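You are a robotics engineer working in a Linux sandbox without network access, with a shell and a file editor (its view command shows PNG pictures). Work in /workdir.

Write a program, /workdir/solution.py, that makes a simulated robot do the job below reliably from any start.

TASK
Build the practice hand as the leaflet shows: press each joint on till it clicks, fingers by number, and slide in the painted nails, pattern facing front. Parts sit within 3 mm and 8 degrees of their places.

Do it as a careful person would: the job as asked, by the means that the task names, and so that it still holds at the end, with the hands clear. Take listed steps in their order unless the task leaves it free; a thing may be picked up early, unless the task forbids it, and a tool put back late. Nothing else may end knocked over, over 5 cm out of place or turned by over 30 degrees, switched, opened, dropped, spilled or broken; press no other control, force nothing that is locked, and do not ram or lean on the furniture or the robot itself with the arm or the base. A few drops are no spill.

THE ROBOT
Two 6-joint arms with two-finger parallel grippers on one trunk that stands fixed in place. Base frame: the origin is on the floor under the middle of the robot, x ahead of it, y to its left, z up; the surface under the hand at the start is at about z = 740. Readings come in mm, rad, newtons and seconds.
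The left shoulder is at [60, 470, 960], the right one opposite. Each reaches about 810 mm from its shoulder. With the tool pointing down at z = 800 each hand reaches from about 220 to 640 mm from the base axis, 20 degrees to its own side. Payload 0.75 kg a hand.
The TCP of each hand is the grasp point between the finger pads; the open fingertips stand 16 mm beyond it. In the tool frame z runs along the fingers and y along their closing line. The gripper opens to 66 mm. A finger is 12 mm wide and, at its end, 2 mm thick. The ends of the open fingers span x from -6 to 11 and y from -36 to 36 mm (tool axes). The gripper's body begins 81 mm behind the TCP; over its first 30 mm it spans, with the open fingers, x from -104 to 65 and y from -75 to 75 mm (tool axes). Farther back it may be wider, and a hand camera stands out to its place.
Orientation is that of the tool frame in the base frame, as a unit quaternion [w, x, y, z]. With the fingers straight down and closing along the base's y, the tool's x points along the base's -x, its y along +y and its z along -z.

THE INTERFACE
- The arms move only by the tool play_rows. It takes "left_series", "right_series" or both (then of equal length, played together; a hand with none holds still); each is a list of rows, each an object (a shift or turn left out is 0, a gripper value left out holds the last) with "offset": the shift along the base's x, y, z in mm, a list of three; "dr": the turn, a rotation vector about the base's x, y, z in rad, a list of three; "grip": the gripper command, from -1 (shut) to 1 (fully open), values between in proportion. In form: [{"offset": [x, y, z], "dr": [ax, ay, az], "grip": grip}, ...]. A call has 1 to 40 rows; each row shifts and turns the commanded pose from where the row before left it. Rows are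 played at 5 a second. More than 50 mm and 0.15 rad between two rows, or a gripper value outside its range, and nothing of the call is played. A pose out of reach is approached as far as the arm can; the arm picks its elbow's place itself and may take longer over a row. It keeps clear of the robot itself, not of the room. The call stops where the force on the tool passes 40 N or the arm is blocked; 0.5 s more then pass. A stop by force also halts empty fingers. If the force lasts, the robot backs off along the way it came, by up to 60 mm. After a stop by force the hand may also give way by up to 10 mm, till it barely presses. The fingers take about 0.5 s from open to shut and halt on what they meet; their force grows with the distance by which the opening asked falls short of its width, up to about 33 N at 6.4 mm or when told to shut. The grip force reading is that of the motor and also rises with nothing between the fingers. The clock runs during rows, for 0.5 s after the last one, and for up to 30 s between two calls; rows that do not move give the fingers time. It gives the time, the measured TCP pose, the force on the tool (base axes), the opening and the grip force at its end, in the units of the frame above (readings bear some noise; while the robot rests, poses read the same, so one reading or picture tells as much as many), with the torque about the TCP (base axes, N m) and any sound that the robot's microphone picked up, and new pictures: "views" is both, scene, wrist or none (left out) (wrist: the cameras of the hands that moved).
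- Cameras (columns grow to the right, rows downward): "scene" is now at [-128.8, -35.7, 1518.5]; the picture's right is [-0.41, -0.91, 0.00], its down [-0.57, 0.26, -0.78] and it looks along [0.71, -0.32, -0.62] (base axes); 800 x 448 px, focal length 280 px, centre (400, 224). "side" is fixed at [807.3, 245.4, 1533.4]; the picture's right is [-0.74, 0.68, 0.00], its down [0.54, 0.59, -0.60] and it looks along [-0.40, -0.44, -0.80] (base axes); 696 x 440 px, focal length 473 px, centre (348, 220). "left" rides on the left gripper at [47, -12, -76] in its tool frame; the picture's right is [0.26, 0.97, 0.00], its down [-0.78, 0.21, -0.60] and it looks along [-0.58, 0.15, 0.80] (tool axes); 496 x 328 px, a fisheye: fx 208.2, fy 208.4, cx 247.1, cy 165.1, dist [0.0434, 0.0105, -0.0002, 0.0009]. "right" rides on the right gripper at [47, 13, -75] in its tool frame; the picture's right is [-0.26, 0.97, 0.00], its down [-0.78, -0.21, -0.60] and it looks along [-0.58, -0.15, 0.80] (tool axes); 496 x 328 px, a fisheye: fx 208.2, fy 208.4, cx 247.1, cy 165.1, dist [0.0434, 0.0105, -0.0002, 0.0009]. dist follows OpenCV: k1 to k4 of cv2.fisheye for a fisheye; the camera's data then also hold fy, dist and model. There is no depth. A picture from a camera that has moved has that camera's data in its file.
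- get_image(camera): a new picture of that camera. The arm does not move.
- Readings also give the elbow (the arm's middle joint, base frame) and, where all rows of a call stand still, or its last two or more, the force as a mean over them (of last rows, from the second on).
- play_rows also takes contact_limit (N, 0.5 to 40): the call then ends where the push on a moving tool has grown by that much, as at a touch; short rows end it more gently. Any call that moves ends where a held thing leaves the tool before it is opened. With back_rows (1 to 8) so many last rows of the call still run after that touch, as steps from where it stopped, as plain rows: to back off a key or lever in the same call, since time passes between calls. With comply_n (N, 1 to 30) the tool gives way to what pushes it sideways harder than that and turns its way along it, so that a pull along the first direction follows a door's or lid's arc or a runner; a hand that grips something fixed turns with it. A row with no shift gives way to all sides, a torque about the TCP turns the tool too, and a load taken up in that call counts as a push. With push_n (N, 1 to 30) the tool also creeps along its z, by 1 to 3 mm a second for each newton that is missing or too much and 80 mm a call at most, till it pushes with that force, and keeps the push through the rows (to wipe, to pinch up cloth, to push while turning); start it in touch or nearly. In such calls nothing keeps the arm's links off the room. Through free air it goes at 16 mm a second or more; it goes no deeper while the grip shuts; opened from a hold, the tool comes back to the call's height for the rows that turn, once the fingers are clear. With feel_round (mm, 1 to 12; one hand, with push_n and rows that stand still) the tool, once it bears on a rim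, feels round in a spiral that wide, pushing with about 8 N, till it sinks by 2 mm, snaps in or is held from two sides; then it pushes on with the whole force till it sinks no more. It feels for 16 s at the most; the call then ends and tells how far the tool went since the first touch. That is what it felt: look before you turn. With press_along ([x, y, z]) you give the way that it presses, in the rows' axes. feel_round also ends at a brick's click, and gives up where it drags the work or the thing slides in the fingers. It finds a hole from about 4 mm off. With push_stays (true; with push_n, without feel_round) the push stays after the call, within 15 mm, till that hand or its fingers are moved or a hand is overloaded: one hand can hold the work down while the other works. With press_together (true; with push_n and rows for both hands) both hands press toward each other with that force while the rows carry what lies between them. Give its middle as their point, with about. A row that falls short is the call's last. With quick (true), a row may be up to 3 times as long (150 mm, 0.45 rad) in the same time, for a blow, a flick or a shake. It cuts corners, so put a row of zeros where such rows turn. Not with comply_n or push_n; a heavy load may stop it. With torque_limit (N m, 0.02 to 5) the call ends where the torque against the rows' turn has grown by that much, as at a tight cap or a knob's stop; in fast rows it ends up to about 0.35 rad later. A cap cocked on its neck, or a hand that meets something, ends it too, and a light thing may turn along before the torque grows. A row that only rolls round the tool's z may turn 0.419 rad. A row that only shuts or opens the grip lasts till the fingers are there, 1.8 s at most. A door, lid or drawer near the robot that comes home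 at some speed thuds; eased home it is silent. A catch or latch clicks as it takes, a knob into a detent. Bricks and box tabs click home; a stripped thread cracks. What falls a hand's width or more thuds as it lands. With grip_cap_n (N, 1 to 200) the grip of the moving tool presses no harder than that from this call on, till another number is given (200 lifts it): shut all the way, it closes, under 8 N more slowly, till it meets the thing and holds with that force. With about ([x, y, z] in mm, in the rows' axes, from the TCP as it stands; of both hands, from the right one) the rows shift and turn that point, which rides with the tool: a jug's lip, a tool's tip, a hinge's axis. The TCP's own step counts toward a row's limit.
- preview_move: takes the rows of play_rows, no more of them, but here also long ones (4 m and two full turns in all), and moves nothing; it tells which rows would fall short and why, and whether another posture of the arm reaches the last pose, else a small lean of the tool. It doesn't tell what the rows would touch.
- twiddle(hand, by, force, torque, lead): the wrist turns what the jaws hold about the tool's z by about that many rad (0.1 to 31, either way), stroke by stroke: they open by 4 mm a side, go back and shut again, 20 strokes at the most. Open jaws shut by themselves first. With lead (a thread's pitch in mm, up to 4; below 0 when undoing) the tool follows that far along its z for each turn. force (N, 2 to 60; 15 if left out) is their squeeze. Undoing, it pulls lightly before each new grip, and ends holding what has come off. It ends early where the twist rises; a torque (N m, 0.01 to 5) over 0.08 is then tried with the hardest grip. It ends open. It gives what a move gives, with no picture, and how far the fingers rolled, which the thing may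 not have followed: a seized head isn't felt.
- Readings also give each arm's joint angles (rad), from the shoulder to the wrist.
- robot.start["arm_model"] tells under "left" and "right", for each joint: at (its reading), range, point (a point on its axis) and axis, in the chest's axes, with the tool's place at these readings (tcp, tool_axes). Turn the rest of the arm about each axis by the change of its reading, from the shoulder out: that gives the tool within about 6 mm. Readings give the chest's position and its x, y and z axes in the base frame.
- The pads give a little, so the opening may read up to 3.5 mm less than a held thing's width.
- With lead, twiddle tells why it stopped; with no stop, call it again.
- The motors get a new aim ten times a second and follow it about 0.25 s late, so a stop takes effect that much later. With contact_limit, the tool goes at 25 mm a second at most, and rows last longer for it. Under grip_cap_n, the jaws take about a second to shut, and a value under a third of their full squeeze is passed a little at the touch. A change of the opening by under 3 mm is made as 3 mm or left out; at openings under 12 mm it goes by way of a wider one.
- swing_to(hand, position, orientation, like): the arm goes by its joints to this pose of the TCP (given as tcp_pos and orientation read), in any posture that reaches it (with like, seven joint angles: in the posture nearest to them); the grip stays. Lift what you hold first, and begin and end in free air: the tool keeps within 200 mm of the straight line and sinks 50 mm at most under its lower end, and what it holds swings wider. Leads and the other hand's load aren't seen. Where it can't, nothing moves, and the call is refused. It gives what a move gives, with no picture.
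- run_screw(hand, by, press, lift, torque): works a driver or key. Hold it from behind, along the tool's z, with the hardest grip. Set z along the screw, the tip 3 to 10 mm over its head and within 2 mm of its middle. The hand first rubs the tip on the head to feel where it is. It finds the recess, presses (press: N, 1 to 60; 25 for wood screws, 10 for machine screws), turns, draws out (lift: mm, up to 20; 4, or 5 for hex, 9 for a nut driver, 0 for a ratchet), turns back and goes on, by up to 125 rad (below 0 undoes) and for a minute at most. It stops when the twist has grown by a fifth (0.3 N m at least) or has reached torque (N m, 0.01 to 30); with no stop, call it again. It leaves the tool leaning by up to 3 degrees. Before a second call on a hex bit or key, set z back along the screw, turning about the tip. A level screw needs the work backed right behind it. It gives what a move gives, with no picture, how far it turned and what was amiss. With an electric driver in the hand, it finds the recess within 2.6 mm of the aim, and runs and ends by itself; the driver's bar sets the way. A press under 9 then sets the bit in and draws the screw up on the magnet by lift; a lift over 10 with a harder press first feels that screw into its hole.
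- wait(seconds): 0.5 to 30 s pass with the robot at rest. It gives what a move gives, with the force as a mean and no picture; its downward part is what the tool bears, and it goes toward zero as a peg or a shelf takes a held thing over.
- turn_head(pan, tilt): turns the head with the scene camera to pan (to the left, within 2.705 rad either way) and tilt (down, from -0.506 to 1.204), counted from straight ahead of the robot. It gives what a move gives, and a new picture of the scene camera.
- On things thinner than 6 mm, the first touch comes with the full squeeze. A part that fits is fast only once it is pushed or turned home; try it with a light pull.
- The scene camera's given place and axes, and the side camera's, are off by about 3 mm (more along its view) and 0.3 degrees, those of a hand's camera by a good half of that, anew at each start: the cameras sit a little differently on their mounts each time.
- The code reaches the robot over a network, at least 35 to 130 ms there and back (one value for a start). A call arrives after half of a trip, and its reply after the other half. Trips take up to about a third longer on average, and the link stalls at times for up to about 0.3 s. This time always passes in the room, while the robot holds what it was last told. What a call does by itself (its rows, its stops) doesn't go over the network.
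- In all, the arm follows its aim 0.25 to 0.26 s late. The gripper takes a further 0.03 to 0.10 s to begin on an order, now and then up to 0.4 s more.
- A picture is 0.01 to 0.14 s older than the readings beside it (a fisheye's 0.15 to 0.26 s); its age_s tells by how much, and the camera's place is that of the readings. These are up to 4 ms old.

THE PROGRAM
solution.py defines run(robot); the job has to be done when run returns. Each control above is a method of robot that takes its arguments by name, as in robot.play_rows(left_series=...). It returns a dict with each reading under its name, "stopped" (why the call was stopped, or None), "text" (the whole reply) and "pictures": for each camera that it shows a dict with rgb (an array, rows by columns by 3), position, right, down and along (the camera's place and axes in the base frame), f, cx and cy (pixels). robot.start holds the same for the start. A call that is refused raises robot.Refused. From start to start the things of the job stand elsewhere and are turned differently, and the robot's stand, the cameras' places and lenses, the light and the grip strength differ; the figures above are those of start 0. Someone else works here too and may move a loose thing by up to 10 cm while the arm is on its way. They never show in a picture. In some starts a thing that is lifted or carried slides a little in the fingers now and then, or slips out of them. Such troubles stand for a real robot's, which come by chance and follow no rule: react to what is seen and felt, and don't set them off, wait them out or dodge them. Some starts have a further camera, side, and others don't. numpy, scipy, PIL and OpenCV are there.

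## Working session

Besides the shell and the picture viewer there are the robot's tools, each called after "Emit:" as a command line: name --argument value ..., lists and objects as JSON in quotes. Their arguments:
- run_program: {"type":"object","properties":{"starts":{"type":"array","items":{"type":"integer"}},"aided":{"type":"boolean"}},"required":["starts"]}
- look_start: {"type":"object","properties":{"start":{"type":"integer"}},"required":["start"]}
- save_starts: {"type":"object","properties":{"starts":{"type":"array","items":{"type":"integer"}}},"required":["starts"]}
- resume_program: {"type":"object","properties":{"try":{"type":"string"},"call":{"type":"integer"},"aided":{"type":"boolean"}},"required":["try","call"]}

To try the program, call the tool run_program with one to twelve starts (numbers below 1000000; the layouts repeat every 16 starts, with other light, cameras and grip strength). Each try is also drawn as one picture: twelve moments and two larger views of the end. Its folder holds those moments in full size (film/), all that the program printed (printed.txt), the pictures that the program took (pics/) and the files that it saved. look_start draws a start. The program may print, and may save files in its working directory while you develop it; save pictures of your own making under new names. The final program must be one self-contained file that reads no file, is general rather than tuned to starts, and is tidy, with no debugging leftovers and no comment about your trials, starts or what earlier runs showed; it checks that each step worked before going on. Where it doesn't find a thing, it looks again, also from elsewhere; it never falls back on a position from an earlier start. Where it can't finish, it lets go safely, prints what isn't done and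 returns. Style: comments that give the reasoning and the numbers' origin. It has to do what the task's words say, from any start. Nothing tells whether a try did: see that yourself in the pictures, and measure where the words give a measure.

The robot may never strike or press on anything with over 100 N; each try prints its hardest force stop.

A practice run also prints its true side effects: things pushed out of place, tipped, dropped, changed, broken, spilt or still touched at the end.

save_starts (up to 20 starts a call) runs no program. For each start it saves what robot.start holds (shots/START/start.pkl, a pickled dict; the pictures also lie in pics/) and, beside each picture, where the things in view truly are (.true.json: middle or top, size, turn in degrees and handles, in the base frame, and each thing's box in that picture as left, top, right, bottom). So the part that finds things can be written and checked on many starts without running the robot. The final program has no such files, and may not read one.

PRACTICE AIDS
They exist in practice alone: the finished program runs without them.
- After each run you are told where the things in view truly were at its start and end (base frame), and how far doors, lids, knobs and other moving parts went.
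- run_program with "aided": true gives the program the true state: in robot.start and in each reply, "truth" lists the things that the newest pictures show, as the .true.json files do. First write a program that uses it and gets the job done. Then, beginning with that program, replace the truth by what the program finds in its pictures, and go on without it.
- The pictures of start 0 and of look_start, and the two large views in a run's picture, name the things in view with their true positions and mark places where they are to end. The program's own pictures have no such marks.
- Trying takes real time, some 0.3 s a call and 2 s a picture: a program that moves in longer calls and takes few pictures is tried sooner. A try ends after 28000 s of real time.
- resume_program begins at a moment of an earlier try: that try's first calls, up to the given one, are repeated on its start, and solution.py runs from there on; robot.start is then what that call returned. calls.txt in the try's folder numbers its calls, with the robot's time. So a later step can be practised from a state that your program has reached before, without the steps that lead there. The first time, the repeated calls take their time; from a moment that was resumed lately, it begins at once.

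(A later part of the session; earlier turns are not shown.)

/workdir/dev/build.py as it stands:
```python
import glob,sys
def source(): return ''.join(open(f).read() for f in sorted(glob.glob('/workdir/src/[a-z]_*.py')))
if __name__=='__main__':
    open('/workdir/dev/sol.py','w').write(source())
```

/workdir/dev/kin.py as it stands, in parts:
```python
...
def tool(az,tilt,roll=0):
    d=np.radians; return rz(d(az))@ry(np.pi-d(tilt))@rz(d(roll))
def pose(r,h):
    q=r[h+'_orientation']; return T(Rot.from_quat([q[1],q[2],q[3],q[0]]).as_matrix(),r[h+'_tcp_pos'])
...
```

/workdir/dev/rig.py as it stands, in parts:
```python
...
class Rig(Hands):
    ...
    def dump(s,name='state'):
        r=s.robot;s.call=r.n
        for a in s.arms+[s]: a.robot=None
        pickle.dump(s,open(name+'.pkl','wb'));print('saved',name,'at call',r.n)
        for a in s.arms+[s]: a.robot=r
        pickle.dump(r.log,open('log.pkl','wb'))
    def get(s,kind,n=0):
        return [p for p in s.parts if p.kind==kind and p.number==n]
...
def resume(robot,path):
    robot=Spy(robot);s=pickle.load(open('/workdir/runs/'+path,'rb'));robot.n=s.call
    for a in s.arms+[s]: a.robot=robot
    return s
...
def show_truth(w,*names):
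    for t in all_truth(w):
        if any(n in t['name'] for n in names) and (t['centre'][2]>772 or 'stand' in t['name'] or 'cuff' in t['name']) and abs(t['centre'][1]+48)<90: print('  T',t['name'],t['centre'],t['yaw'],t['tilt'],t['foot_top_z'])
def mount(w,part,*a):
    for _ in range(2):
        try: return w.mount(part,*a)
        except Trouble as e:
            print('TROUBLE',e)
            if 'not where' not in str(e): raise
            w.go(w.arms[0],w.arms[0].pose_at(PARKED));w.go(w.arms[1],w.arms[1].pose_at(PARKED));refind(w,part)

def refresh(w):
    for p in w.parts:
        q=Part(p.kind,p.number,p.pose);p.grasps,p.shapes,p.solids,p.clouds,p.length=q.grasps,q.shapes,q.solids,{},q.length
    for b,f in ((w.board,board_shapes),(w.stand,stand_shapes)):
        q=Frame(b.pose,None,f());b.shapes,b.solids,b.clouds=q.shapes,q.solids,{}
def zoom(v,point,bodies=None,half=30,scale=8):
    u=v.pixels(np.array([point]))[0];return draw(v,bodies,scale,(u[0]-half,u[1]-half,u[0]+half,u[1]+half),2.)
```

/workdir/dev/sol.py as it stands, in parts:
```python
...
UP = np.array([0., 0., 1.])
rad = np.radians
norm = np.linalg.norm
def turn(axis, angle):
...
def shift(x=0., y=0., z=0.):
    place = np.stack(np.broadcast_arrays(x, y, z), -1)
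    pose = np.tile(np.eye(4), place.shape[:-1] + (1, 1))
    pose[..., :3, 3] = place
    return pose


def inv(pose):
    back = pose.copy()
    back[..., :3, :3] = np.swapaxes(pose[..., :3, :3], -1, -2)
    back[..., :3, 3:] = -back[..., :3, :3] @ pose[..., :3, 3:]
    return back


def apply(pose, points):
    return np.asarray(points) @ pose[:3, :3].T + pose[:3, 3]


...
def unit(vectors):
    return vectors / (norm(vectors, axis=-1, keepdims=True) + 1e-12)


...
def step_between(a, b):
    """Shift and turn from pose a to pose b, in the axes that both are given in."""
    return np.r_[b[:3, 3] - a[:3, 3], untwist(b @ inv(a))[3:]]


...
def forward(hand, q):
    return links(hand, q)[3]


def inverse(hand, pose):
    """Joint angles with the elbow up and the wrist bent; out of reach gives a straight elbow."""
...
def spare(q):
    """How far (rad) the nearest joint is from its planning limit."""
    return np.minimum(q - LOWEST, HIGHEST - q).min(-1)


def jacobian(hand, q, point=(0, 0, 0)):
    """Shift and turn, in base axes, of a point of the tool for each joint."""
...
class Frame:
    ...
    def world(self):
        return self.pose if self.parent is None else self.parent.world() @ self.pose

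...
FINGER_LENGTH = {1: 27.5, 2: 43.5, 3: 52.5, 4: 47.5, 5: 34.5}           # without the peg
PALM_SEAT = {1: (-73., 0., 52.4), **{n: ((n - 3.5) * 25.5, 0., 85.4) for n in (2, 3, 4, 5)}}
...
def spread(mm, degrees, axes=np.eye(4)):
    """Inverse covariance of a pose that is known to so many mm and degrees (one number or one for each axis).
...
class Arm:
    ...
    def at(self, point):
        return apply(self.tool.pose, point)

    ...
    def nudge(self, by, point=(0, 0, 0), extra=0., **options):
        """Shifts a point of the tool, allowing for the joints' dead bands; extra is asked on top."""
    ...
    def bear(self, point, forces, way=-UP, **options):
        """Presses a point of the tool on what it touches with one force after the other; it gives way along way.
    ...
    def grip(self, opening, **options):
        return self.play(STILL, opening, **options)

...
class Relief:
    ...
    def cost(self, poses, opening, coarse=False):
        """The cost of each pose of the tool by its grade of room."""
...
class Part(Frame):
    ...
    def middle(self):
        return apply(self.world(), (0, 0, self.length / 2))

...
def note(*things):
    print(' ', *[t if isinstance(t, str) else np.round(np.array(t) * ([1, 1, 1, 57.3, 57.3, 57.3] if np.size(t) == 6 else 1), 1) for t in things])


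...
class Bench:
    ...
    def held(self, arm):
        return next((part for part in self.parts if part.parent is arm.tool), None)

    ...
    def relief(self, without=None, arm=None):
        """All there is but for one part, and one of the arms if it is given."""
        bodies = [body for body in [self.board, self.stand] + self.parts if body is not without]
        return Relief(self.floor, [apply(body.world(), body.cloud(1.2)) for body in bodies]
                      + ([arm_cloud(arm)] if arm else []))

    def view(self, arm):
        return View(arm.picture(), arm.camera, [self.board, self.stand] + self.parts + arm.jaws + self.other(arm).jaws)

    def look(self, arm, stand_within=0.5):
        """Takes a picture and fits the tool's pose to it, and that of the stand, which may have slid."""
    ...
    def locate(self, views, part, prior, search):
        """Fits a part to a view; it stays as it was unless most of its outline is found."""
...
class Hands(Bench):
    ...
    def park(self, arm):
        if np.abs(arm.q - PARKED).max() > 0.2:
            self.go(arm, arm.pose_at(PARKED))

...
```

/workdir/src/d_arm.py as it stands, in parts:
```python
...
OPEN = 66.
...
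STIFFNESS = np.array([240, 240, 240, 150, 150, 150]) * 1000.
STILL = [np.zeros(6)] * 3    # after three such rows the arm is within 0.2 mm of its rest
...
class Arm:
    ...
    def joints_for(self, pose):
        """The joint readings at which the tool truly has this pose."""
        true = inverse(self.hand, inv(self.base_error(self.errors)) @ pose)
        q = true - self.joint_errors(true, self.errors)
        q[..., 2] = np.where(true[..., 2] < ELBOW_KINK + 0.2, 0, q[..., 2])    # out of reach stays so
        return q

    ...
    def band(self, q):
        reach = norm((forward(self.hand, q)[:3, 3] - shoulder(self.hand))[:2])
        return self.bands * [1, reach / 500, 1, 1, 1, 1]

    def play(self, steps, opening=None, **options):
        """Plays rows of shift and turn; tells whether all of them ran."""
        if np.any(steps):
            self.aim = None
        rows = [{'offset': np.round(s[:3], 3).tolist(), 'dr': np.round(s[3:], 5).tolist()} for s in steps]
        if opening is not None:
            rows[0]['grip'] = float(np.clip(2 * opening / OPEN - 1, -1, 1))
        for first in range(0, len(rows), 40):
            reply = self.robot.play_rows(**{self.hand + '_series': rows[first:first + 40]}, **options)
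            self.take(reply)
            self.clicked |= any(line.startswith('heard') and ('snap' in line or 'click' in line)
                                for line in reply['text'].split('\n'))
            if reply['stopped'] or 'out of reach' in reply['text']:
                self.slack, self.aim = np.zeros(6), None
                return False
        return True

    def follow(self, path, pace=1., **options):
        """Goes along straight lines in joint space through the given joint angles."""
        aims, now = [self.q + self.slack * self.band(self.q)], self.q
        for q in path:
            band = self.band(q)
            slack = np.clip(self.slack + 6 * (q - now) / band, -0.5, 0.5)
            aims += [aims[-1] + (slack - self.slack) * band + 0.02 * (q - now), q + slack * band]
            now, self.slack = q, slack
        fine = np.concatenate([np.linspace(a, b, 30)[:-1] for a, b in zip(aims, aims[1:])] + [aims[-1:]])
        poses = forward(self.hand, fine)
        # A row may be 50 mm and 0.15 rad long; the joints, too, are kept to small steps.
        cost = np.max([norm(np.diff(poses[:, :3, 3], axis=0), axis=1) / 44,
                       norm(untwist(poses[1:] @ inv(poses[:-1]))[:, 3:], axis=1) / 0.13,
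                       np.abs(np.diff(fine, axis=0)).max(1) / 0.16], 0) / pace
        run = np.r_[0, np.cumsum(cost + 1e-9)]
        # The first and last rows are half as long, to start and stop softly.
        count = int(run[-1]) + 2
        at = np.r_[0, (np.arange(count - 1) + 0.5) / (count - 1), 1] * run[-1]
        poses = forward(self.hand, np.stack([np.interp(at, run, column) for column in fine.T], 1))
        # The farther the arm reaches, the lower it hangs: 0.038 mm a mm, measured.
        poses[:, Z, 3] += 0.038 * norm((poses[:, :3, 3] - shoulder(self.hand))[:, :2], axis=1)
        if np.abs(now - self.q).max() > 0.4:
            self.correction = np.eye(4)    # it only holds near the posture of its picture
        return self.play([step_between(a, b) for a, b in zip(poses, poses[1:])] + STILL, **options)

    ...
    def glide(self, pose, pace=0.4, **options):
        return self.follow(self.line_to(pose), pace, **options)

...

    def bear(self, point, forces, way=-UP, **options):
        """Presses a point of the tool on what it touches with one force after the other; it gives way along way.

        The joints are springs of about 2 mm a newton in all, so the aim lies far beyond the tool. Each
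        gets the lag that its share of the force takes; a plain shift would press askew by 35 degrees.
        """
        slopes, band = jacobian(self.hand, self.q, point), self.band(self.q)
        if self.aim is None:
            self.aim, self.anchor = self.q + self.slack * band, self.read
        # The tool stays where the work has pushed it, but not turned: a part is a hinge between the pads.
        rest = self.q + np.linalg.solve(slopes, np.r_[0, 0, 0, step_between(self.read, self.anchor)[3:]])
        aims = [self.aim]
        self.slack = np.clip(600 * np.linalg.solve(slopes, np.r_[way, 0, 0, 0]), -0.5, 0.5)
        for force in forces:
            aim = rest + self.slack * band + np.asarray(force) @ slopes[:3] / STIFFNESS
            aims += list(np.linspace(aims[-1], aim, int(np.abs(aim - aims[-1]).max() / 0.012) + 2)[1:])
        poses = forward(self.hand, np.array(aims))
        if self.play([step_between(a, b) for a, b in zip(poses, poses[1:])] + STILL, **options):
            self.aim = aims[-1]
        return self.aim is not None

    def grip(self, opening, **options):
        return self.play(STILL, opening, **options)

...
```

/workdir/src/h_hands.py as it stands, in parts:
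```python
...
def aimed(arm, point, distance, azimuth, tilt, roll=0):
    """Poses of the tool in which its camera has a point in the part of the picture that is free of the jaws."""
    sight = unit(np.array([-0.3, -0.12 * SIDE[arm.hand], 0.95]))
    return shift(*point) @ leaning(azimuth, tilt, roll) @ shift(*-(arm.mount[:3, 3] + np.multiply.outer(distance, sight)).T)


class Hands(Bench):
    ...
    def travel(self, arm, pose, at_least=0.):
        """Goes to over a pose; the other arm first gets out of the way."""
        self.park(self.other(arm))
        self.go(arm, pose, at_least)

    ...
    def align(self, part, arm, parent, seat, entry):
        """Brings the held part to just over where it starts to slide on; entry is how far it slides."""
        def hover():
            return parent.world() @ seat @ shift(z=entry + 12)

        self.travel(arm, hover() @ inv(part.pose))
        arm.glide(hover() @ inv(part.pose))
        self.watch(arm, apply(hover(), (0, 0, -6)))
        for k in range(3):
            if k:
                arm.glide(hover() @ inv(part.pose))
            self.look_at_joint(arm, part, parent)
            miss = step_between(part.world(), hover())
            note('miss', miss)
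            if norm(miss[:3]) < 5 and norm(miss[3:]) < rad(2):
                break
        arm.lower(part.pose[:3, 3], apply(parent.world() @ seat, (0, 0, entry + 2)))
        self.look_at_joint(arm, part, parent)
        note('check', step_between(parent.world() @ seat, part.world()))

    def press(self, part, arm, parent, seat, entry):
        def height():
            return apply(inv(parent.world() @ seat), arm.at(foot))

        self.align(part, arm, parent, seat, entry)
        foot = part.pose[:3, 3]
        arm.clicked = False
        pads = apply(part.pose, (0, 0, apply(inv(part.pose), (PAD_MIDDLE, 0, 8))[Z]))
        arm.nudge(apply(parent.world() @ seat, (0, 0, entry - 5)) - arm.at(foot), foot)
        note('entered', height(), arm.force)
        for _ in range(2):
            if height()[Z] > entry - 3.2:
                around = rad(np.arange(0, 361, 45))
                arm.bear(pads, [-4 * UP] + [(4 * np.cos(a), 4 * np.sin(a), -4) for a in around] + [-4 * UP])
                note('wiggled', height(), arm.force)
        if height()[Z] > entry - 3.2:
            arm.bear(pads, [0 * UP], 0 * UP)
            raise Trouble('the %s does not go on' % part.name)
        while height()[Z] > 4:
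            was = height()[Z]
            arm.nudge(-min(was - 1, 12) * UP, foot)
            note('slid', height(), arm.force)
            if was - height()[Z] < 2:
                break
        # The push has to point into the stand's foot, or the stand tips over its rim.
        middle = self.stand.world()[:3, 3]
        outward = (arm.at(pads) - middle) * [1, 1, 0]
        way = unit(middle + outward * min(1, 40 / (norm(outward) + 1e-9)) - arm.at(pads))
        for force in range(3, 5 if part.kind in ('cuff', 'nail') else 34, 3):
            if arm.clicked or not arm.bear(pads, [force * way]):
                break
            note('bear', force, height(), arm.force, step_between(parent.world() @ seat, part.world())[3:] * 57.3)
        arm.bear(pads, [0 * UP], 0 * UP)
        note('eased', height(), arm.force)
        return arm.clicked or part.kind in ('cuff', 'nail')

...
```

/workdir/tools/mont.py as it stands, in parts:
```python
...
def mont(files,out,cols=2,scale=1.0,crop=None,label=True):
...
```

View /workdir/v/a.png

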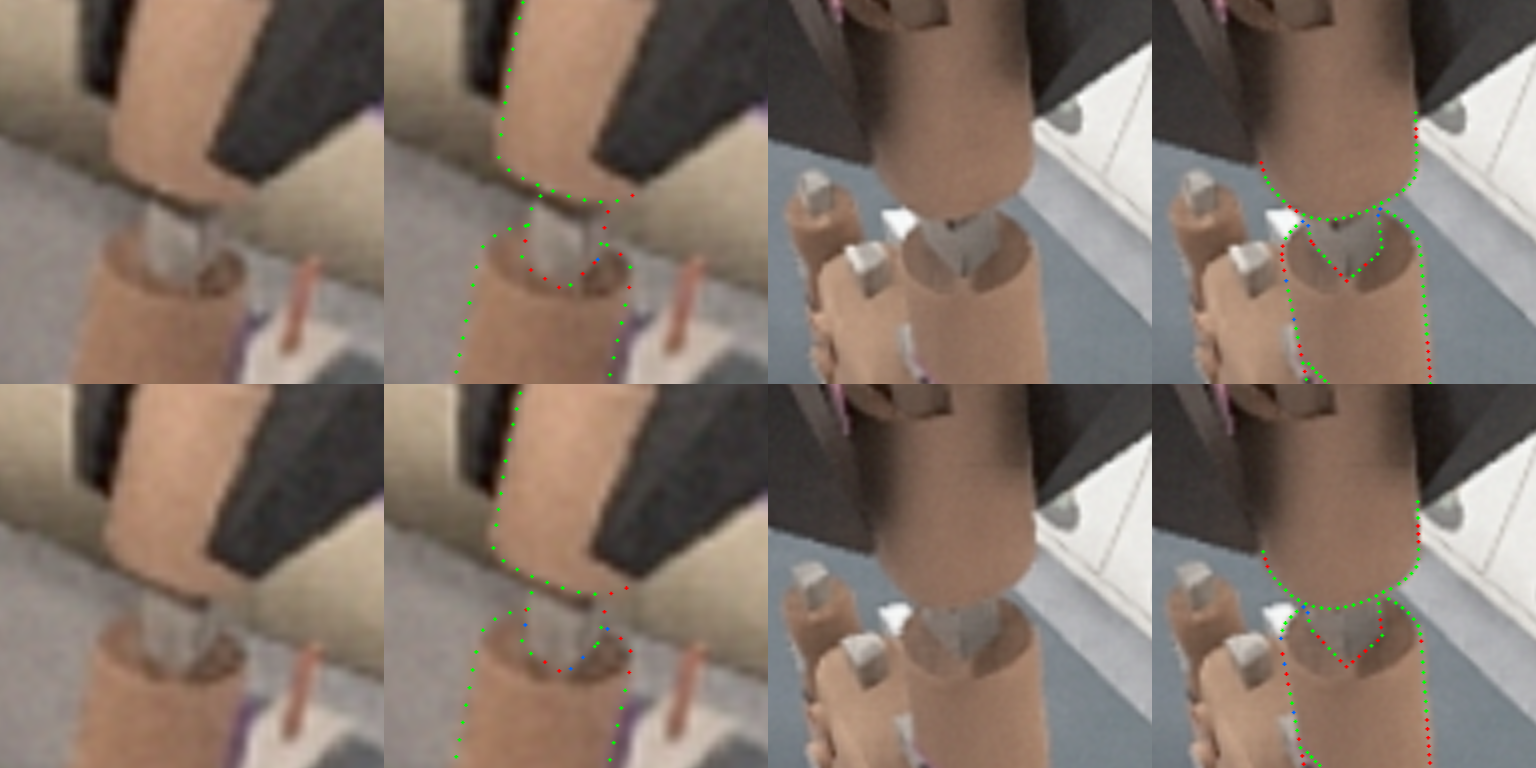

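```bash
cd /workdir; ls runs/030_start4/film runs/030_start4/pics; python - <<'E'
import cv2,numpy as np,glob
f=cv2.imread('runs/030_start4/film.png');print(f.shape)
a=cv2.imread(sorted(glob.glob('runs/030_start4/pics/*left.png'))[-1])[::-1,::-1];b=cv2.imread(sorted(glob.glob('runs/030_start4/pics/*right.png'))[-1])[::-1,::-1]
c=cv2.imread(sorted(glob.glob('runs/030_start4/film/*'))[-1]);print(c.shape)
top=cv2.resize(np.hstack([a,b]),None,fx=1.6,fy=1.6,interpolation=cv2.INTER_CUBIC)
c=cv2.resize(c,(top.shape[1],int(c.shape[0]*top.shape[1]/c.shape[1])),interpolation=cv2.INTER_CUBIC)[:520]
cv2.imwrite('v/a.png',np.vstack([top,c]))
E
```

```text
runs/030_start4/film:
00_430s.png
01_430s.png
02_454s.png
03_454s.png
04_454s.png
05_454s.png
06_480s.png
07_480s.png
08_480s.png
09_480s.png
10_486s.png
11_486s.png

runs/030_start4/pics:
314_right.json
314_right.png
315_left.json
315_left.png
316_right.json
316_right.png
318_left.json
318_left.png
319_right.json
319_right.png
(1000, 1280, 3)
(400, 640, 3)
```

View /workdir/v/a.png

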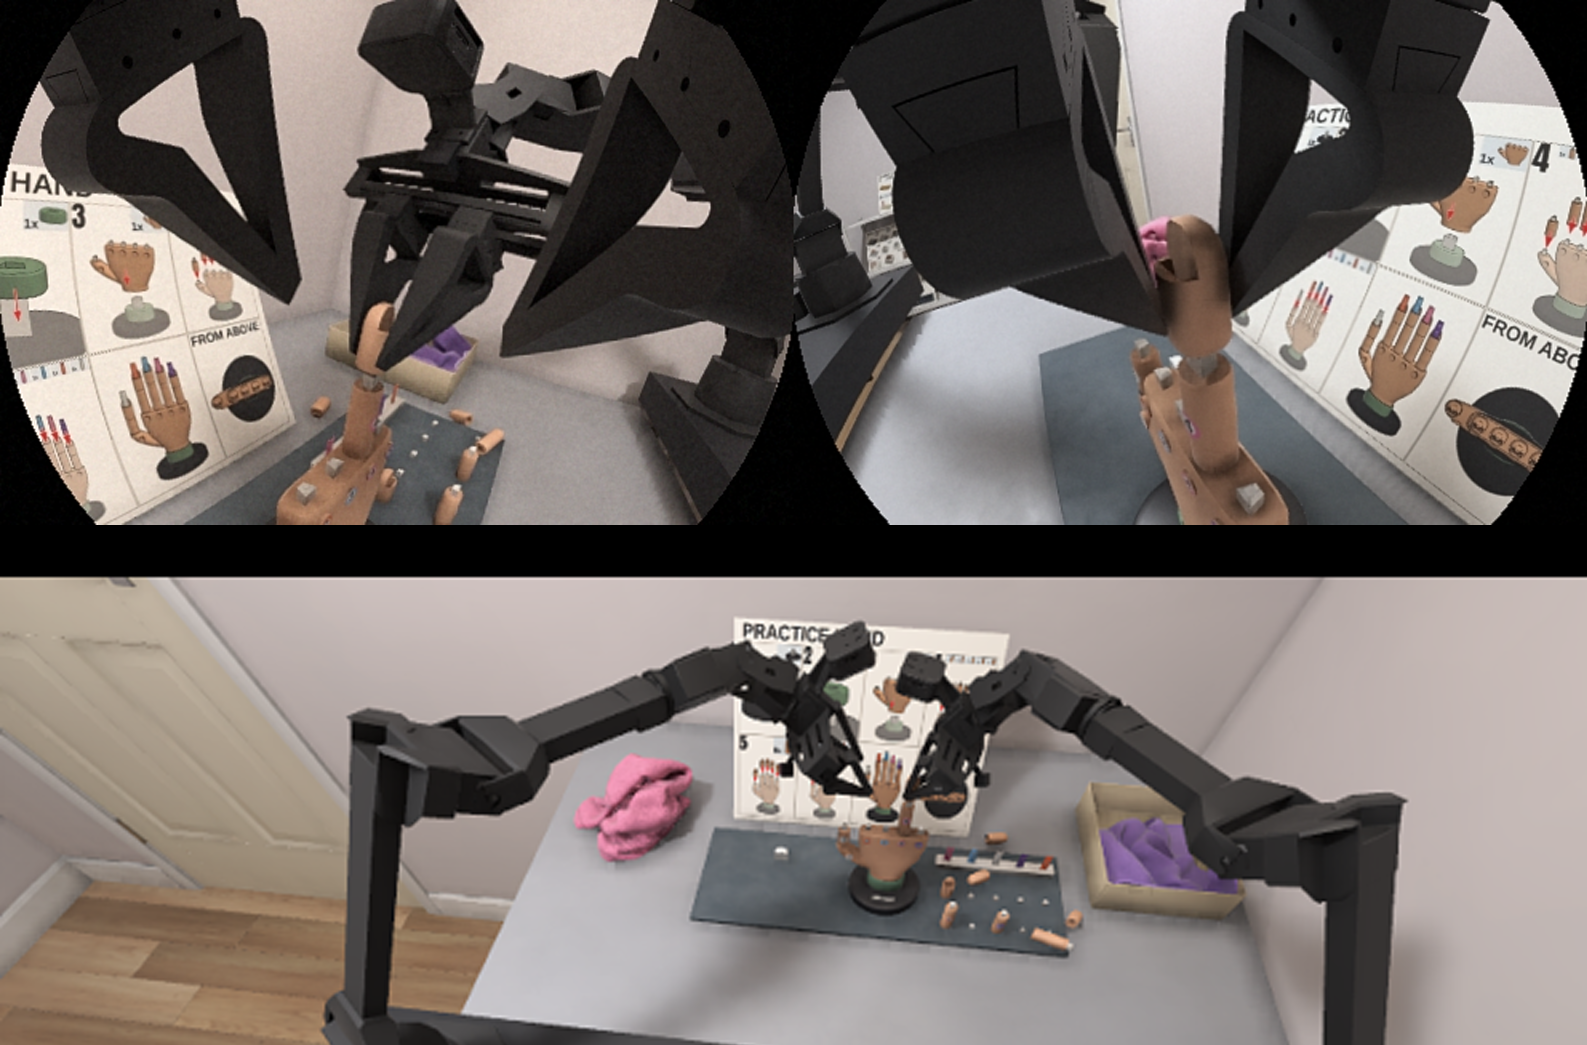

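```bash
cd /workdir; cat > solution.py <<'E'
import sys; sys.path.insert(0,'/workdir/dev')
from rig import *
def run(robot):
    w=resume(robot,'029_start4/aligned.pkl');R,L=w.arms;refresh(w);arm=R
    f4=w.get('finger',4)[0];p=w.held(R);seat=shift(z=FINGER_LENGTH[4]);S=f4.world()@seat;foot=p.pose[:3,3];I=[]
    pads=apply(p.pose,(0,0,14))
    def pics():
        v=w.view(R);I.append(zoom(v,apply(S,(0,0,10)),None,48,4))
        print([(t['centre'],t['foot_top_z'],t['yaw'],t['tilt']) for t in w.robot.truth if t['centre'][2]>890])
    w.park(L)
    arm.nudge(apply(S,(0,0,8))-arm.at(foot),foot);note(apply(inv(S),arm.at(foot)),arm.force,R.q);pics()
    for F in (3,6,9,12,16,20,24):
        arm.bear(pads,[-F*UP]);note(F,apply(inv(S),arm.at(foot)),arm.force);pics()
    mont(I,'/workdir/v/a.png',4)
E
```

```text
(no output)
```

Emit:
resume_program --try "029_start4" --call 263 --aided true

```text
start 4: the program ran to its end; ended at 504 s after 17 calls; force stops 0; side effects: ph tip is still touched; picture: runs/031_start4/film.png
truly, at the start (base frame, mm): wrist cuff middle [499.0, 63.0, 759.0], turned 16.0 degrees; painted nail middle [605.0, -238.0, 769.0], turned -90.0 degrees; painted nail middle [605.0, -318.0, 769.0], turned -90.0 degrees; painted nail middle [605.0, -198.0, 769.0], turned -90.0 degrees; painted nail middle [605.0, -158.0, 769.0], turned -90.0 degrees; painted nail middle [605.0, -278.0, 769.0], turned -90.0 degrees; practice palm middle [588.0, 138.0, 795.0], turned -90.0 degrees; practice thumb middle [377.0, -273.0, 748.0], turned -173.0 degrees; practice fingertip middle [538.0, -158.0, 766.0], turned -90.0 degrees; practice finger middle [475.0, -158.0, 774.0], turned -90.0 degrees; practice fingertip middle [573.0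, -209.0, 757.0], turned -146.0 degrees; practice finger middle [457.0, -321.0, 756.0], turned -19.0 degrees; practice fingertip middle [538.0, -238.0, 766.0], turned -90.0 degrees; practice finger middle [475.0, -198.0, 776.0], turned -90.0 degrees; practice fingertip middle [678.0, -248.0, 749.0], turned 14.0 degrees; practice finger middle [475.0, -238.0, 770.0], turned -90.0 degrees
truly, at the end (base frame, mm): wrist cuff middle [537.0, -55.0, 777.0], turned -93.0 degrees; painted nail middle [605.0, -158.0, 769.0], turned -90.0 degrees; practice palm middle [537.0, -39.0, 835.0], turned -89.0 degrees; practice thumb middle [536.0, 18.0, 860.0], turned -89.0 degrees; practice fingertip middle [538.0, -158.0, 766.0], turned -90.0 degrees; practice finger middle [475.0, -158.0, 774.0], turned -90.0 degrees; practice fingertip middle [572.0, -209.0, 757.0], turned -146.0 degrees; practice finger middle [457.0, -321.0, 756.0], turned -19.0 degrees; practice fingertip middle [537.0, -68.0, 939.0], turned -90.0 degrees; practice finger middle [537.0, -68.0, 902.0], turned -86.0 degrees; practice fingertip middle [678.0, -248.0, 749.0], turned 14.0 degrees; practice finger middle [475.0, -238.0, 770.0], turned -90.0 degrees; practice fingertip middle [512.0, -363.0, 750.0], turned 61.0 degrees; practice stand middle [537.0, -55.0, 778.0], turned -91.0 degrees; practice work board middle [543.0, -48.0, 753.0], turned -90.0 degrees; practice leaflet middle [775.0, 13.0, 873.0], turned -89.0 degrees
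  [-0.1  0.4 12.5] [5.4 1.5 7.4] [  0.6   0.7   0.9  25.   63.6 -51. ]
[([537.0, -68.0, 951.0], [933.0, 969.0], -89.0, 1), ([537.0, -68.0, 902.0], [873.0, 931.0], -86.0, 0)]
  3 [ 0.2  0.3 11.6] [ 2.9  0.8 10.7]
[([537.0, -68.0, 950.0], [932.0, 969.0], -89.0, 1), ([537.0, -68.0, 902.0], [873.0, 931.0], -86.0, 0)]
  6 [ 0.1  0.4 10.3] [ 2.5 -0.2 14. ]
[([537.0, -68.0, 949.0], [931.0, 968.0], -89.0, 1), ([537.0, -68.0, 902.0], [873.0, 931.0], -86.0, 0)]
  9 [0.3 0.4 9.9] [-4.2 -3.9 14.4]
[([537.0, -68.0, 949.0], [931.0, 967.0], -89.0, 2), ([537.0, -68.0, 902.0], [873.0, 930.0], -86.0, 0)]
  12 [0.1 0.4 9.7] [ 2.5  0.7 17.3]
[([537.0, -68.0, 949.0], [930.0, 967.0], -89.0, 2), ([537.0, -68.0, 902.0], [873.0, 930.0], -86.0, 0)]
   [275] TEXT ['heard: snap']
  16 [0.  0.2 0.6] [ 4.5  2.7 17.2]
[([537.0, -68.0, 940.0], [921.0, 958.0], -90.0, 1), ([537.0, -68.0, 902.0], [873.0, 931.0], -86.0, 0)]
  20 [-0.5  0.6  0. ] [ 1.7  1.4 27.3]
[([537.0, -68.0, 939.0], [921.0, 957.0], -90.0, 0), ([537.0, -68.0, 902.0], [873.0, 930.0], -86.0, 0)]
  24 [-0.7  0.8 -1.1] [ 3.8  0.7 30.4]
[([537.0, -68.0, 939.0], [921.0, 957.0], -90.0, 0), ([537.0, -68.0, 902.0], [873.0, 930.0], -86.0, 0)]
```

View /workdir/v/a.png

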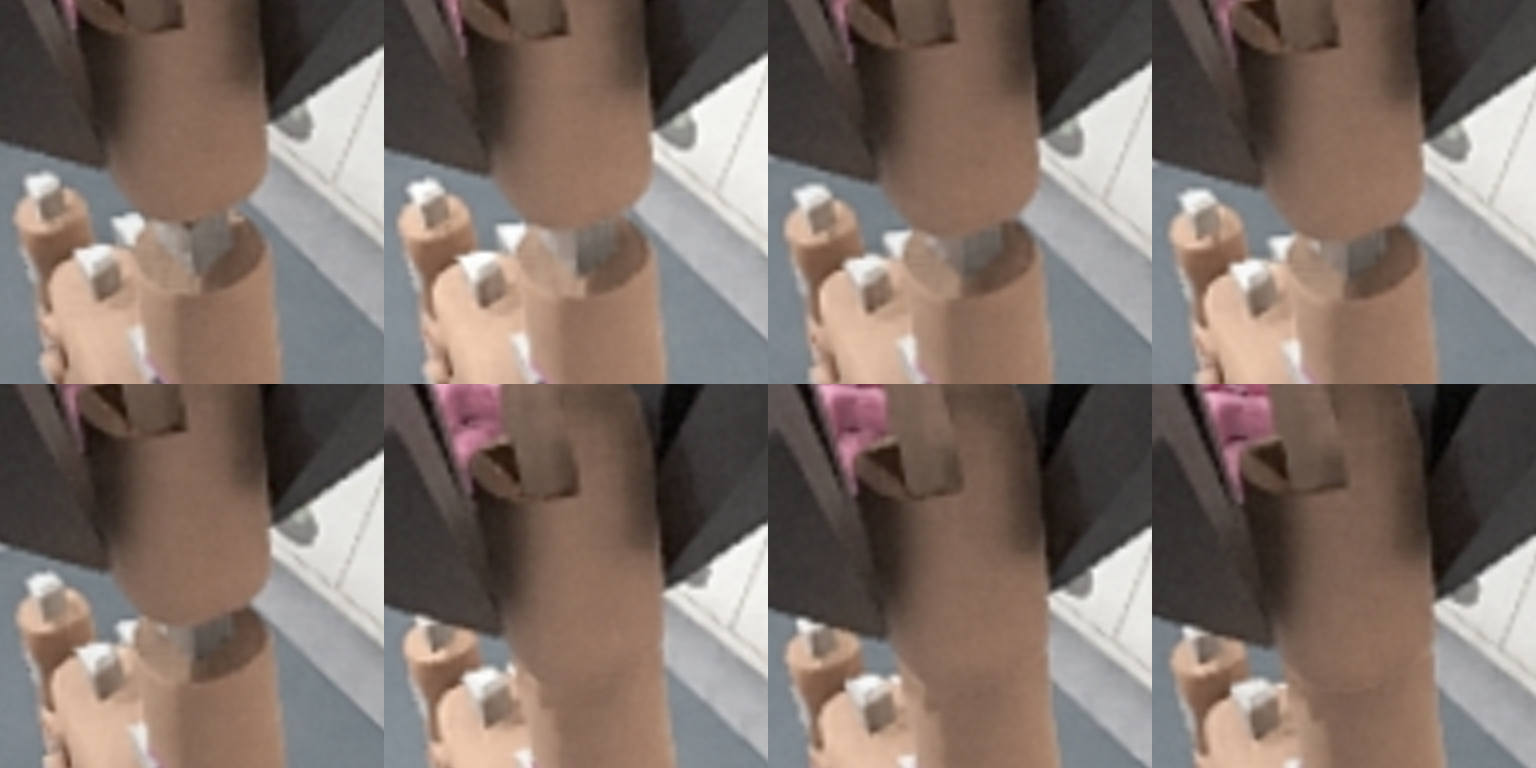

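```bash
cd /workdir; cat > solution.py <<'E'
import sys; sys.path.insert(0,'/workdir/dev')
from rig import *
def run(robot):
    w=resume(robot,'029_start4/aligned.pkl');R,L=w.arms;refresh(w);arm=R
    f4=w.get('finger',4)[0];p=w.held(R);seat=shift(z=FINGER_LENGTH[4]);S=f4.world()@seat;foot=p.pose[:3,3];I=[]
    def pics():
        for a,h in ((L,48),(R,48)):
            v=w.view(a);I.append(zoom(v,apply(S,(0,0,15)),None,48,4))
        print([(t['centre'],t['foot_top_z'],t['yaw'],t['tilt']) for t in w.robot.truth if t['centre'][2]>890])
    note(apply(inv(p.pose),[(4,0,16),(0,0,16),(7.5,0,16)]))
    arm.nudge(apply(S,(0,0,9))-arm.at(foot),foot);note(apply(inv(S),arm.at(foot)),arm.force);pics()
    arm.grip(21);note(apply(inv(S),arm.at(foot)),arm.force,arm.width);pics()
    arm.grip(28);note(apply(inv(S),arm.at(foot)),arm.force,arm.width);pics()
    arm.nudge(-6*UP,foot);note(apply(inv(S),arm.at(foot)),arm.force,arm.width);pics()
    mont(I,'/workdir/v/a.png',4)
E
```

```text
(no output)
```

Emit:
resume_program --try "029_start4" --call 263 --aided true

```text
start 4: the program ran to its end; ended at 493 s after 12 calls; force stops 0; side effects: none; picture: runs/032_start4/film.png
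truly, at the start (base frame, mm): wrist cuff middle [499.0, 63.0, 759.0], turned 16.0 degrees; painted nail middle [605.0, -238.0, 769.0], turned -90.0 degrees; painted nail middle [605.0, -318.0, 769.0], turned -90.0 degrees; painted nail middle [605.0, -198.0, 769.0], turned -90.0 degrees; painted nail middle [605.0, -158.0, 769.0], turned -90.0 degrees; painted nail middle [605.0, -278.0, 769.0], turned -90.0 degrees; practice palm middle [588.0, 138.0, 795.0], turned -90.0 degrees; practice thumb middle [377.0, -273.0, 748.0], turned -173.0 degrees; practice fingertip middle [538.0, -158.0, 766.0], turned -90.0 degrees; practice finger middle [475.0, -158.0, 774.0], turned -90.0 degrees; practice fingertip middle [573.0, -209.0, 757.0], turned -146.0 degrees; practice finger middle [457.0, -321.0, 756.0], turned -19.0 degrees; practice fingertip middle [538.0, -238.0, 766.0], turned -90.0 degrees; practice finger middle [475.0, -198.0, 776.0], turned -90.0 degrees; practice fingertip middle [678.0, -248.0, 749.0], turned 14.0 degrees; practice finger middle [475.0, -238.0, 770.0], turned -90.0 degrees
truly, at the end (base frame, mm): wrist cuff middle [537.0, -56.0, 777.0], turned -93.0 degrees; painted nail middle [605.0, -158.0, 769.0], turned -90.0 degrees; practice palm middle [537.0, -39.0, 835.0], turned -89.0 degrees; practice thumb middle [536.0, 18.0, 860.0], turned -89.0 degrees; practice fingertip middle [538.0, -158.0, 766.0], turned -90.0 degrees; practice finger middle [475.0, -158.0, 774.0], turned -90.0 degrees; practice fingertip middle [572.0, -209.0, 757.0], turned -146.0 degrees; practice finger middle [457.0, -321.0, 756.0], turned -19.0 degrees; practice fingertip middle [537.0, -68.0, 951.0], turned -89.0 degrees; practice finger middle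 [537.0, -68.0, 902.0], turned -86.0 degrees; practice fingertip middle [678.0, -248.0, 749.0], turned 14.0 degrees; practice finger middle [475.0, -238.0, 770.0], turned -90.0 degrees; practice fingertip middle [512.0, -363.0, 750.0], turned 61.0 degrees; practice stand middle [537.0, -55.0, 778.0], turned -91.0 degrees; practice work board middle [543.0, -48.0, 753.0], turned -90.0 degrees; practice leaflet middle [775.0, 13.0, 873.0], turned -89.0 degrees
  [[-5.6  1.7  4. ]
 [-8.9  2.8  6. ]
 [-2.7  0.8  2.2]]
  [ 0.1  0.2 12.4] [5.6 2.5 5.1]
[([537.0, -68.0, 951.0], [933.0, 969.0], -89.0, 1), ([537.0, -68.0, 902.0], [873.0, 931.0], -86.0, 0)]
  [-0.9 -1.1 11.8] [4.8 2.2 0.8] 20.8
[([537.0, -68.0, 951.0], [933.0, 969.0], -89.0, 1), ([537.0, -68.0, 902.0], [873.0, 930.0], -86.0, 0)]
  [-0.6 -1.1  7.5] [5.9 4.2 1.6] 28.0
[([537.0, -68.0, 951.0], [933.0, 969.0], -89.0, 1), ([537.0, -68.0, 902.0], [873.0, 930.0], -86.0, 0)]
  [-0.9 -1.5  2.2] [4.4 3.4 1. ] 28.0
[([537.0, -68.0, 951.0], [933.0, 969.0], -89.0, 1), ([537.0, -68.0, 902.0], [873.0, 930.0], -86.0, 0)]
```

View /workdir/v/a.png

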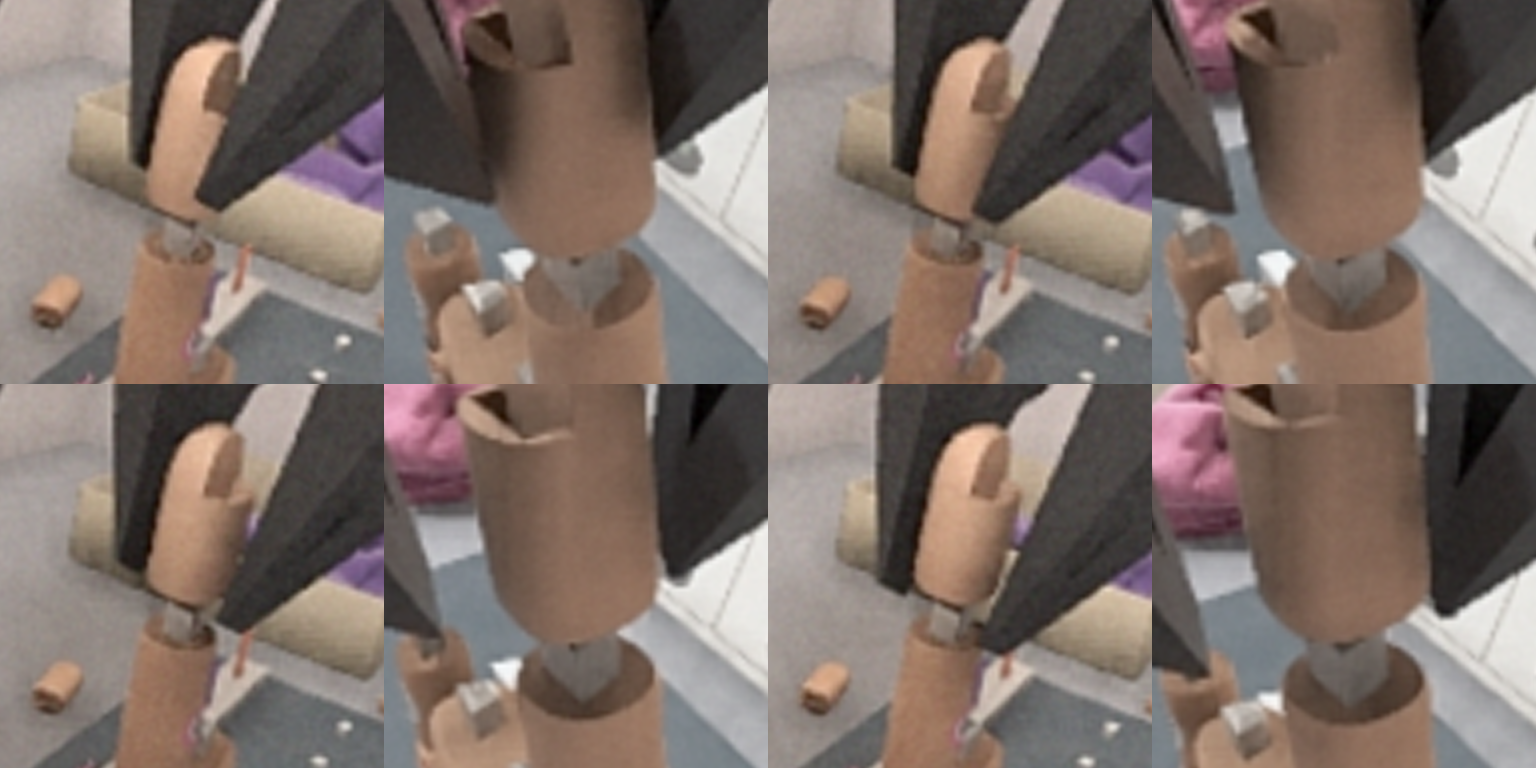

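```bash
cd /workdir; python - <<'E'
p='src/d_arm.py';s=open(p).read()
s=s.replace("""        if np.any(steps):
            self.aim = None
""","""        if self.aim is not None:
            self.aim = inverse(self.hand, functools.reduce(stepped, steps, forward(self.hand, self.aim)))
""")
s=s.replace("""        aims, now = [self.q + self.slack * self.band(self.q)], self.q
""","""        aims, now, self.aim = [self.q + self.slack * self.band(self.q)], self.q, None
""")
a=s.index('    def bear(');b=s.index('    def grip(')
s=s[:a]+'''    def brace(self):
        """From here on the tool may be held up by something, so its aim is kept track of."""
        self.aim, self.anchor = self.q + self.slack * self.band(self.q), self.read

    def bear(self, point, force):
        """Presses a point of the tool with a force on what it touches.

        The joints are springs of about 2 mm a newton in all, so the aim lies far beyond the tool. Each
        gets the lag that its share of the force takes; a plain shift would press askew by 35 degrees.
        """
        if self.aim is None:
            self.brace()
        slopes = jacobian(self.hand, self.q, point)
        self.slack = np.clip(600 * np.linalg.solve(slopes, np.r_[unit(force), 0, 0, 0]), -0.5, 0.5)
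        # The tool stays where the work has pushed it, but not turned: a part is a hinge between the pads.
        rest = self.q + np.linalg.solve(slopes, np.r_[0, 0, 0, step_between(self.read, self.anchor)[3:]])
        aim = rest + self.slack * self.band(self.q) + force @ slopes[:3] / STIFFNESS
        poses = forward(self.hand, np.linspace(self.aim, aim, int(np.abs(aim - self.aim).max() / 0.012) + 2))
        return self.play([step_between(a, b) for a, b in zip(poses, poses[1:])] + STILL)

    def ease(self, point):
        self.bear(point, np.zeros(3))
        self.aim = None

'''+s[b:]
open(p,'w').write(s)
p='src/h_hands.py';s=open(p).read()
s=s.replace("entry + 12)","entry + 16)").replace("(0, 0, entry + 2)))","(0, 0, entry + 5)))").replace("apply(hover(), (0, 0, -6))","apply(hover(), (0, 0, -10))")
a=s.index("        arm.nudge(apply(parent.world() @ seat, (0, 0, entry - 5))");b=s.index("        # The push has to point")
s=s[:a]+'''        arm.brace()
        arm.nudge(apply(parent.world() @ seat, (0, 0, entry - 3)) - arm.at(foot), foot)
        note('entered', height(), arm.force)
        while 4 < height()[Z] < entry - 1:
            was = height()[Z]
            arm.nudge(-min(was - 1, 12) * UP, foot)
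            note('slid', height(), arm.force)
            if was - height()[Z] < 2:
                break
'''+s[b:]
s=s.replace("arm.bear(pads, [force * way])","arm.bear(pads, force * way)").replace("        arm.bear(pads, [0 * UP], 0 * UP)\n","        arm.ease(pads)\n")
open(p,'w').write(s)
E
cat > solution.py <<'E'
import sys; sys.path.insert(0,'/workdir/dev')
from rig import *
def run(robot):
    w=resume(robot,'028_start4/f1.pkl');R,L=w.arms;refresh(w)
    f4=w.get('finger',4)[0];f4.pose=shift(*PALM_SEAT[4])@turn(Z,rad(3))
    p=min(w.get('tip'),key=lambda p:norm(p.middle()[:2]-(538,-238)))
    ok=mount(w,p,f4,shift(z=FINGER_LENGTH[4]),9.5);show_truth(w,'stand','finger');w.dump('t4')
    I=[];n=w.get('nail',2)[0]
    for body,pt,views in ((p,(0,-3,24),((100,0,-12),(100,15,10),(100,20,30),(100,90,0),(100,45,30))),(n,(0,0,25),((105,0,40),(105,90,40),(105,0,0),(110,0,-25),(110,45,30)))):
        P=apply(body.world(),pt)
        for d,az,t in views:
            M=aimed(R,P,d,az,t)
            if spare(R.joints_for(M))<0 or not np.isfinite(w.relief().cost(M[None],OPEN)[0]): print('skip',d,az,t);continue
            w.travel(R,M);R.grip(OPEN);R.glide(M);v=w.look(R,2);w.locate([v],body,spread(1,2),0);I.append(zoom(v,P,None,32 if body is p else 48,12 if body is p else 8)[::2,::2])
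    mont(I,'/workdir/v/a.png',4);w.dump('t4b')
E
python dev/build.py
```

```text
(no output)
```

Emit:
resume_program --try "028_start4" --call 235 --aided true

```text
start 4: the program ran to its end; ended at 534 s after 57 calls; force stops 0; side effects: none; picture: runs/033_start4/film.png
truly, at the start (base frame, mm): wrist cuff middle [499.0, 63.0, 759.0], turned 16.0 degrees; painted nail middle [605.0, -238.0, 769.0], turned -90.0 degrees; painted nail middle [605.0, -318.0, 769.0], turned -90.0 degrees; painted nail middle [605.0, -198.0, 769.0], turned -90.0 degrees; painted nail middle [605.0, -158.0, 769.0], turned -90.0 degrees; painted nail middle [605.0, -278.0, 769.0], turned -90.0 degrees; practice palm middle [588.0, 138.0, 795.0], turned -90.0 degrees; practice thumb middle [377.0, -273.0, 748.0], turned -173.0 degrees; practice fingertip middle [538.0, -158.0, 766.0], turned -90.0 degrees; practice finger middle [475.0, -158.0, 774.0], turned -90.0 degrees; practice fingertip middle [573.0, -209.0, 757.0], turned -146.0 degrees; practice finger middle [457.0, -321.0, 756.0], turned -19.0 degrees; practice fingertip middle [538.0, -238.0, 766.0], turned -90.0 degrees; practice finger middle [475.0, -198.0, 776.0], turned -90.0 degrees; practice fingertip middle [678.0, -248.0, 749.0], turned 14.0 degrees; practice finger middle [475.0, -238.0, 770.0], turned -90.0 degrees
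truly, at the end (base frame, mm): wrist cuff middle [536.0, -56.0, 777.0], turned -94.0 degrees; painted nail middle [604.0, -238.0, 769.0], turned -90.0 degrees; painted nail middle [604.0, -318.0, 769.0], turned -90.0 degrees; painted nail middle [604.0, -278.0, 769.0], turned -90.0 degrees; practice palm middle [536.0, -40.0, 835.0], turned -90.0 degrees; practice thumb middle [536.0, 18.0, 860.0], turned -86.0 degrees; practice fingertip middle [537.0, -158.0, 766.0], turned -90.0 degrees; practice finger middle [474.0, -158.0, 774.0], turned -90.0 degrees; practice fingertip middle [572.0, -209.0, 757.0], turned -146.0 degrees; practice finger middle [457.0, -321.0, 756.0], turned -19.0 degrees; practice fingertip middle [536.0, -68.0, 940.0], turned -89.0 degrees; practice finger middle [536.0, -68.0, 902.0], turned -86.0 degrees; practice fingertip middle [678.0, -248.0, 749.0], turned 14.0 degrees; practice finger middle [474.0, -238.0, 770.0], turned -90.0 degrees; practice fingertip middle [511.0, -363.0, 750.0], turned 62.0 degrees; purple towel middle [642.0, -501.0, 761.0], its own corners [[657.0, -490.0, 747.0], [753.0, -580.0, 750.0], [614.0, -609.0, 815.0], [540.0, -407.0, 801.0]], 40% lying open
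  tip right 0.0 az74 t30 [-0.5  0.1 20.1]
  gripped 16.8 [ 0.9  0.3 -0.5  0.  -0.   0.3] [-3.1 -1.6  2.8]
  watch az-59 t48 185
  miss [ 0.6  1.1  3.   0.7 -0.4 -0.6]
  check [-0.1 -0.3 14.5 -0.7 -0.3  1.9]
  entered [-0.5  0.4 12.8] [5.4 2.7 5.8]
  bear 3 [-0.1 -0.1 12.6] [-4.6 -1.6  1.7] [-0.3 -0.6  1.5]
  bear 6 [-0.1 -0.1 12.4] [-2.  -0.4  6.2] [-0.3 -0.5  1.9]
  bear 9 [ 0.2 -0.2 11.6] [-3.  -2.3  8.6] [-0.3 -0.5  1.9]
  bear 12 [-0.1 -0.  11.1] [ 2.2  2.  12.5] [-0.2 -0.3  1.9]
  bear 15 [ 0.2 -0.1 10.3] [ 5.4  2.5 17.5] [-0.2 -0.5  1.7]
  bear 18 [ 0.1 -0.2 10. ] [ 1.5  1.  18.1] [-0.  -0.2  1.7]
   [265] TEXT ['heard: snap']
  bear 21 [ 0.1 -0.5  1. ] [ 5.4  3.2 17.9] [-0.2  0.   1.4]
  eased [ 0.2 -0.4  1.2] [-0.8  0.7  0.5]
  clicked 1 [ 0.2 -0.4  1.2  0.1 -0.5  1.8]
   [270] TEXT ['taken']
   [271] TEXT ['taken']
  T practice fingertip [536.0, -68.0, 940.0] -89.0 0 [922.0, 958.0]
  T practice finger [536.0, -68.0, 902.0] -86.0 0 [873.0, 930.0]
  T practice stand [536.0, -55.0, 778.0] -91.0 0 [748.0, 808.0]
saved t4 at call 271
skip 100 0 -12
skip 100 15 10
skip 100 90 0
skip 105 0 40
skip 110 0 -25
saved t4b at call 292
```

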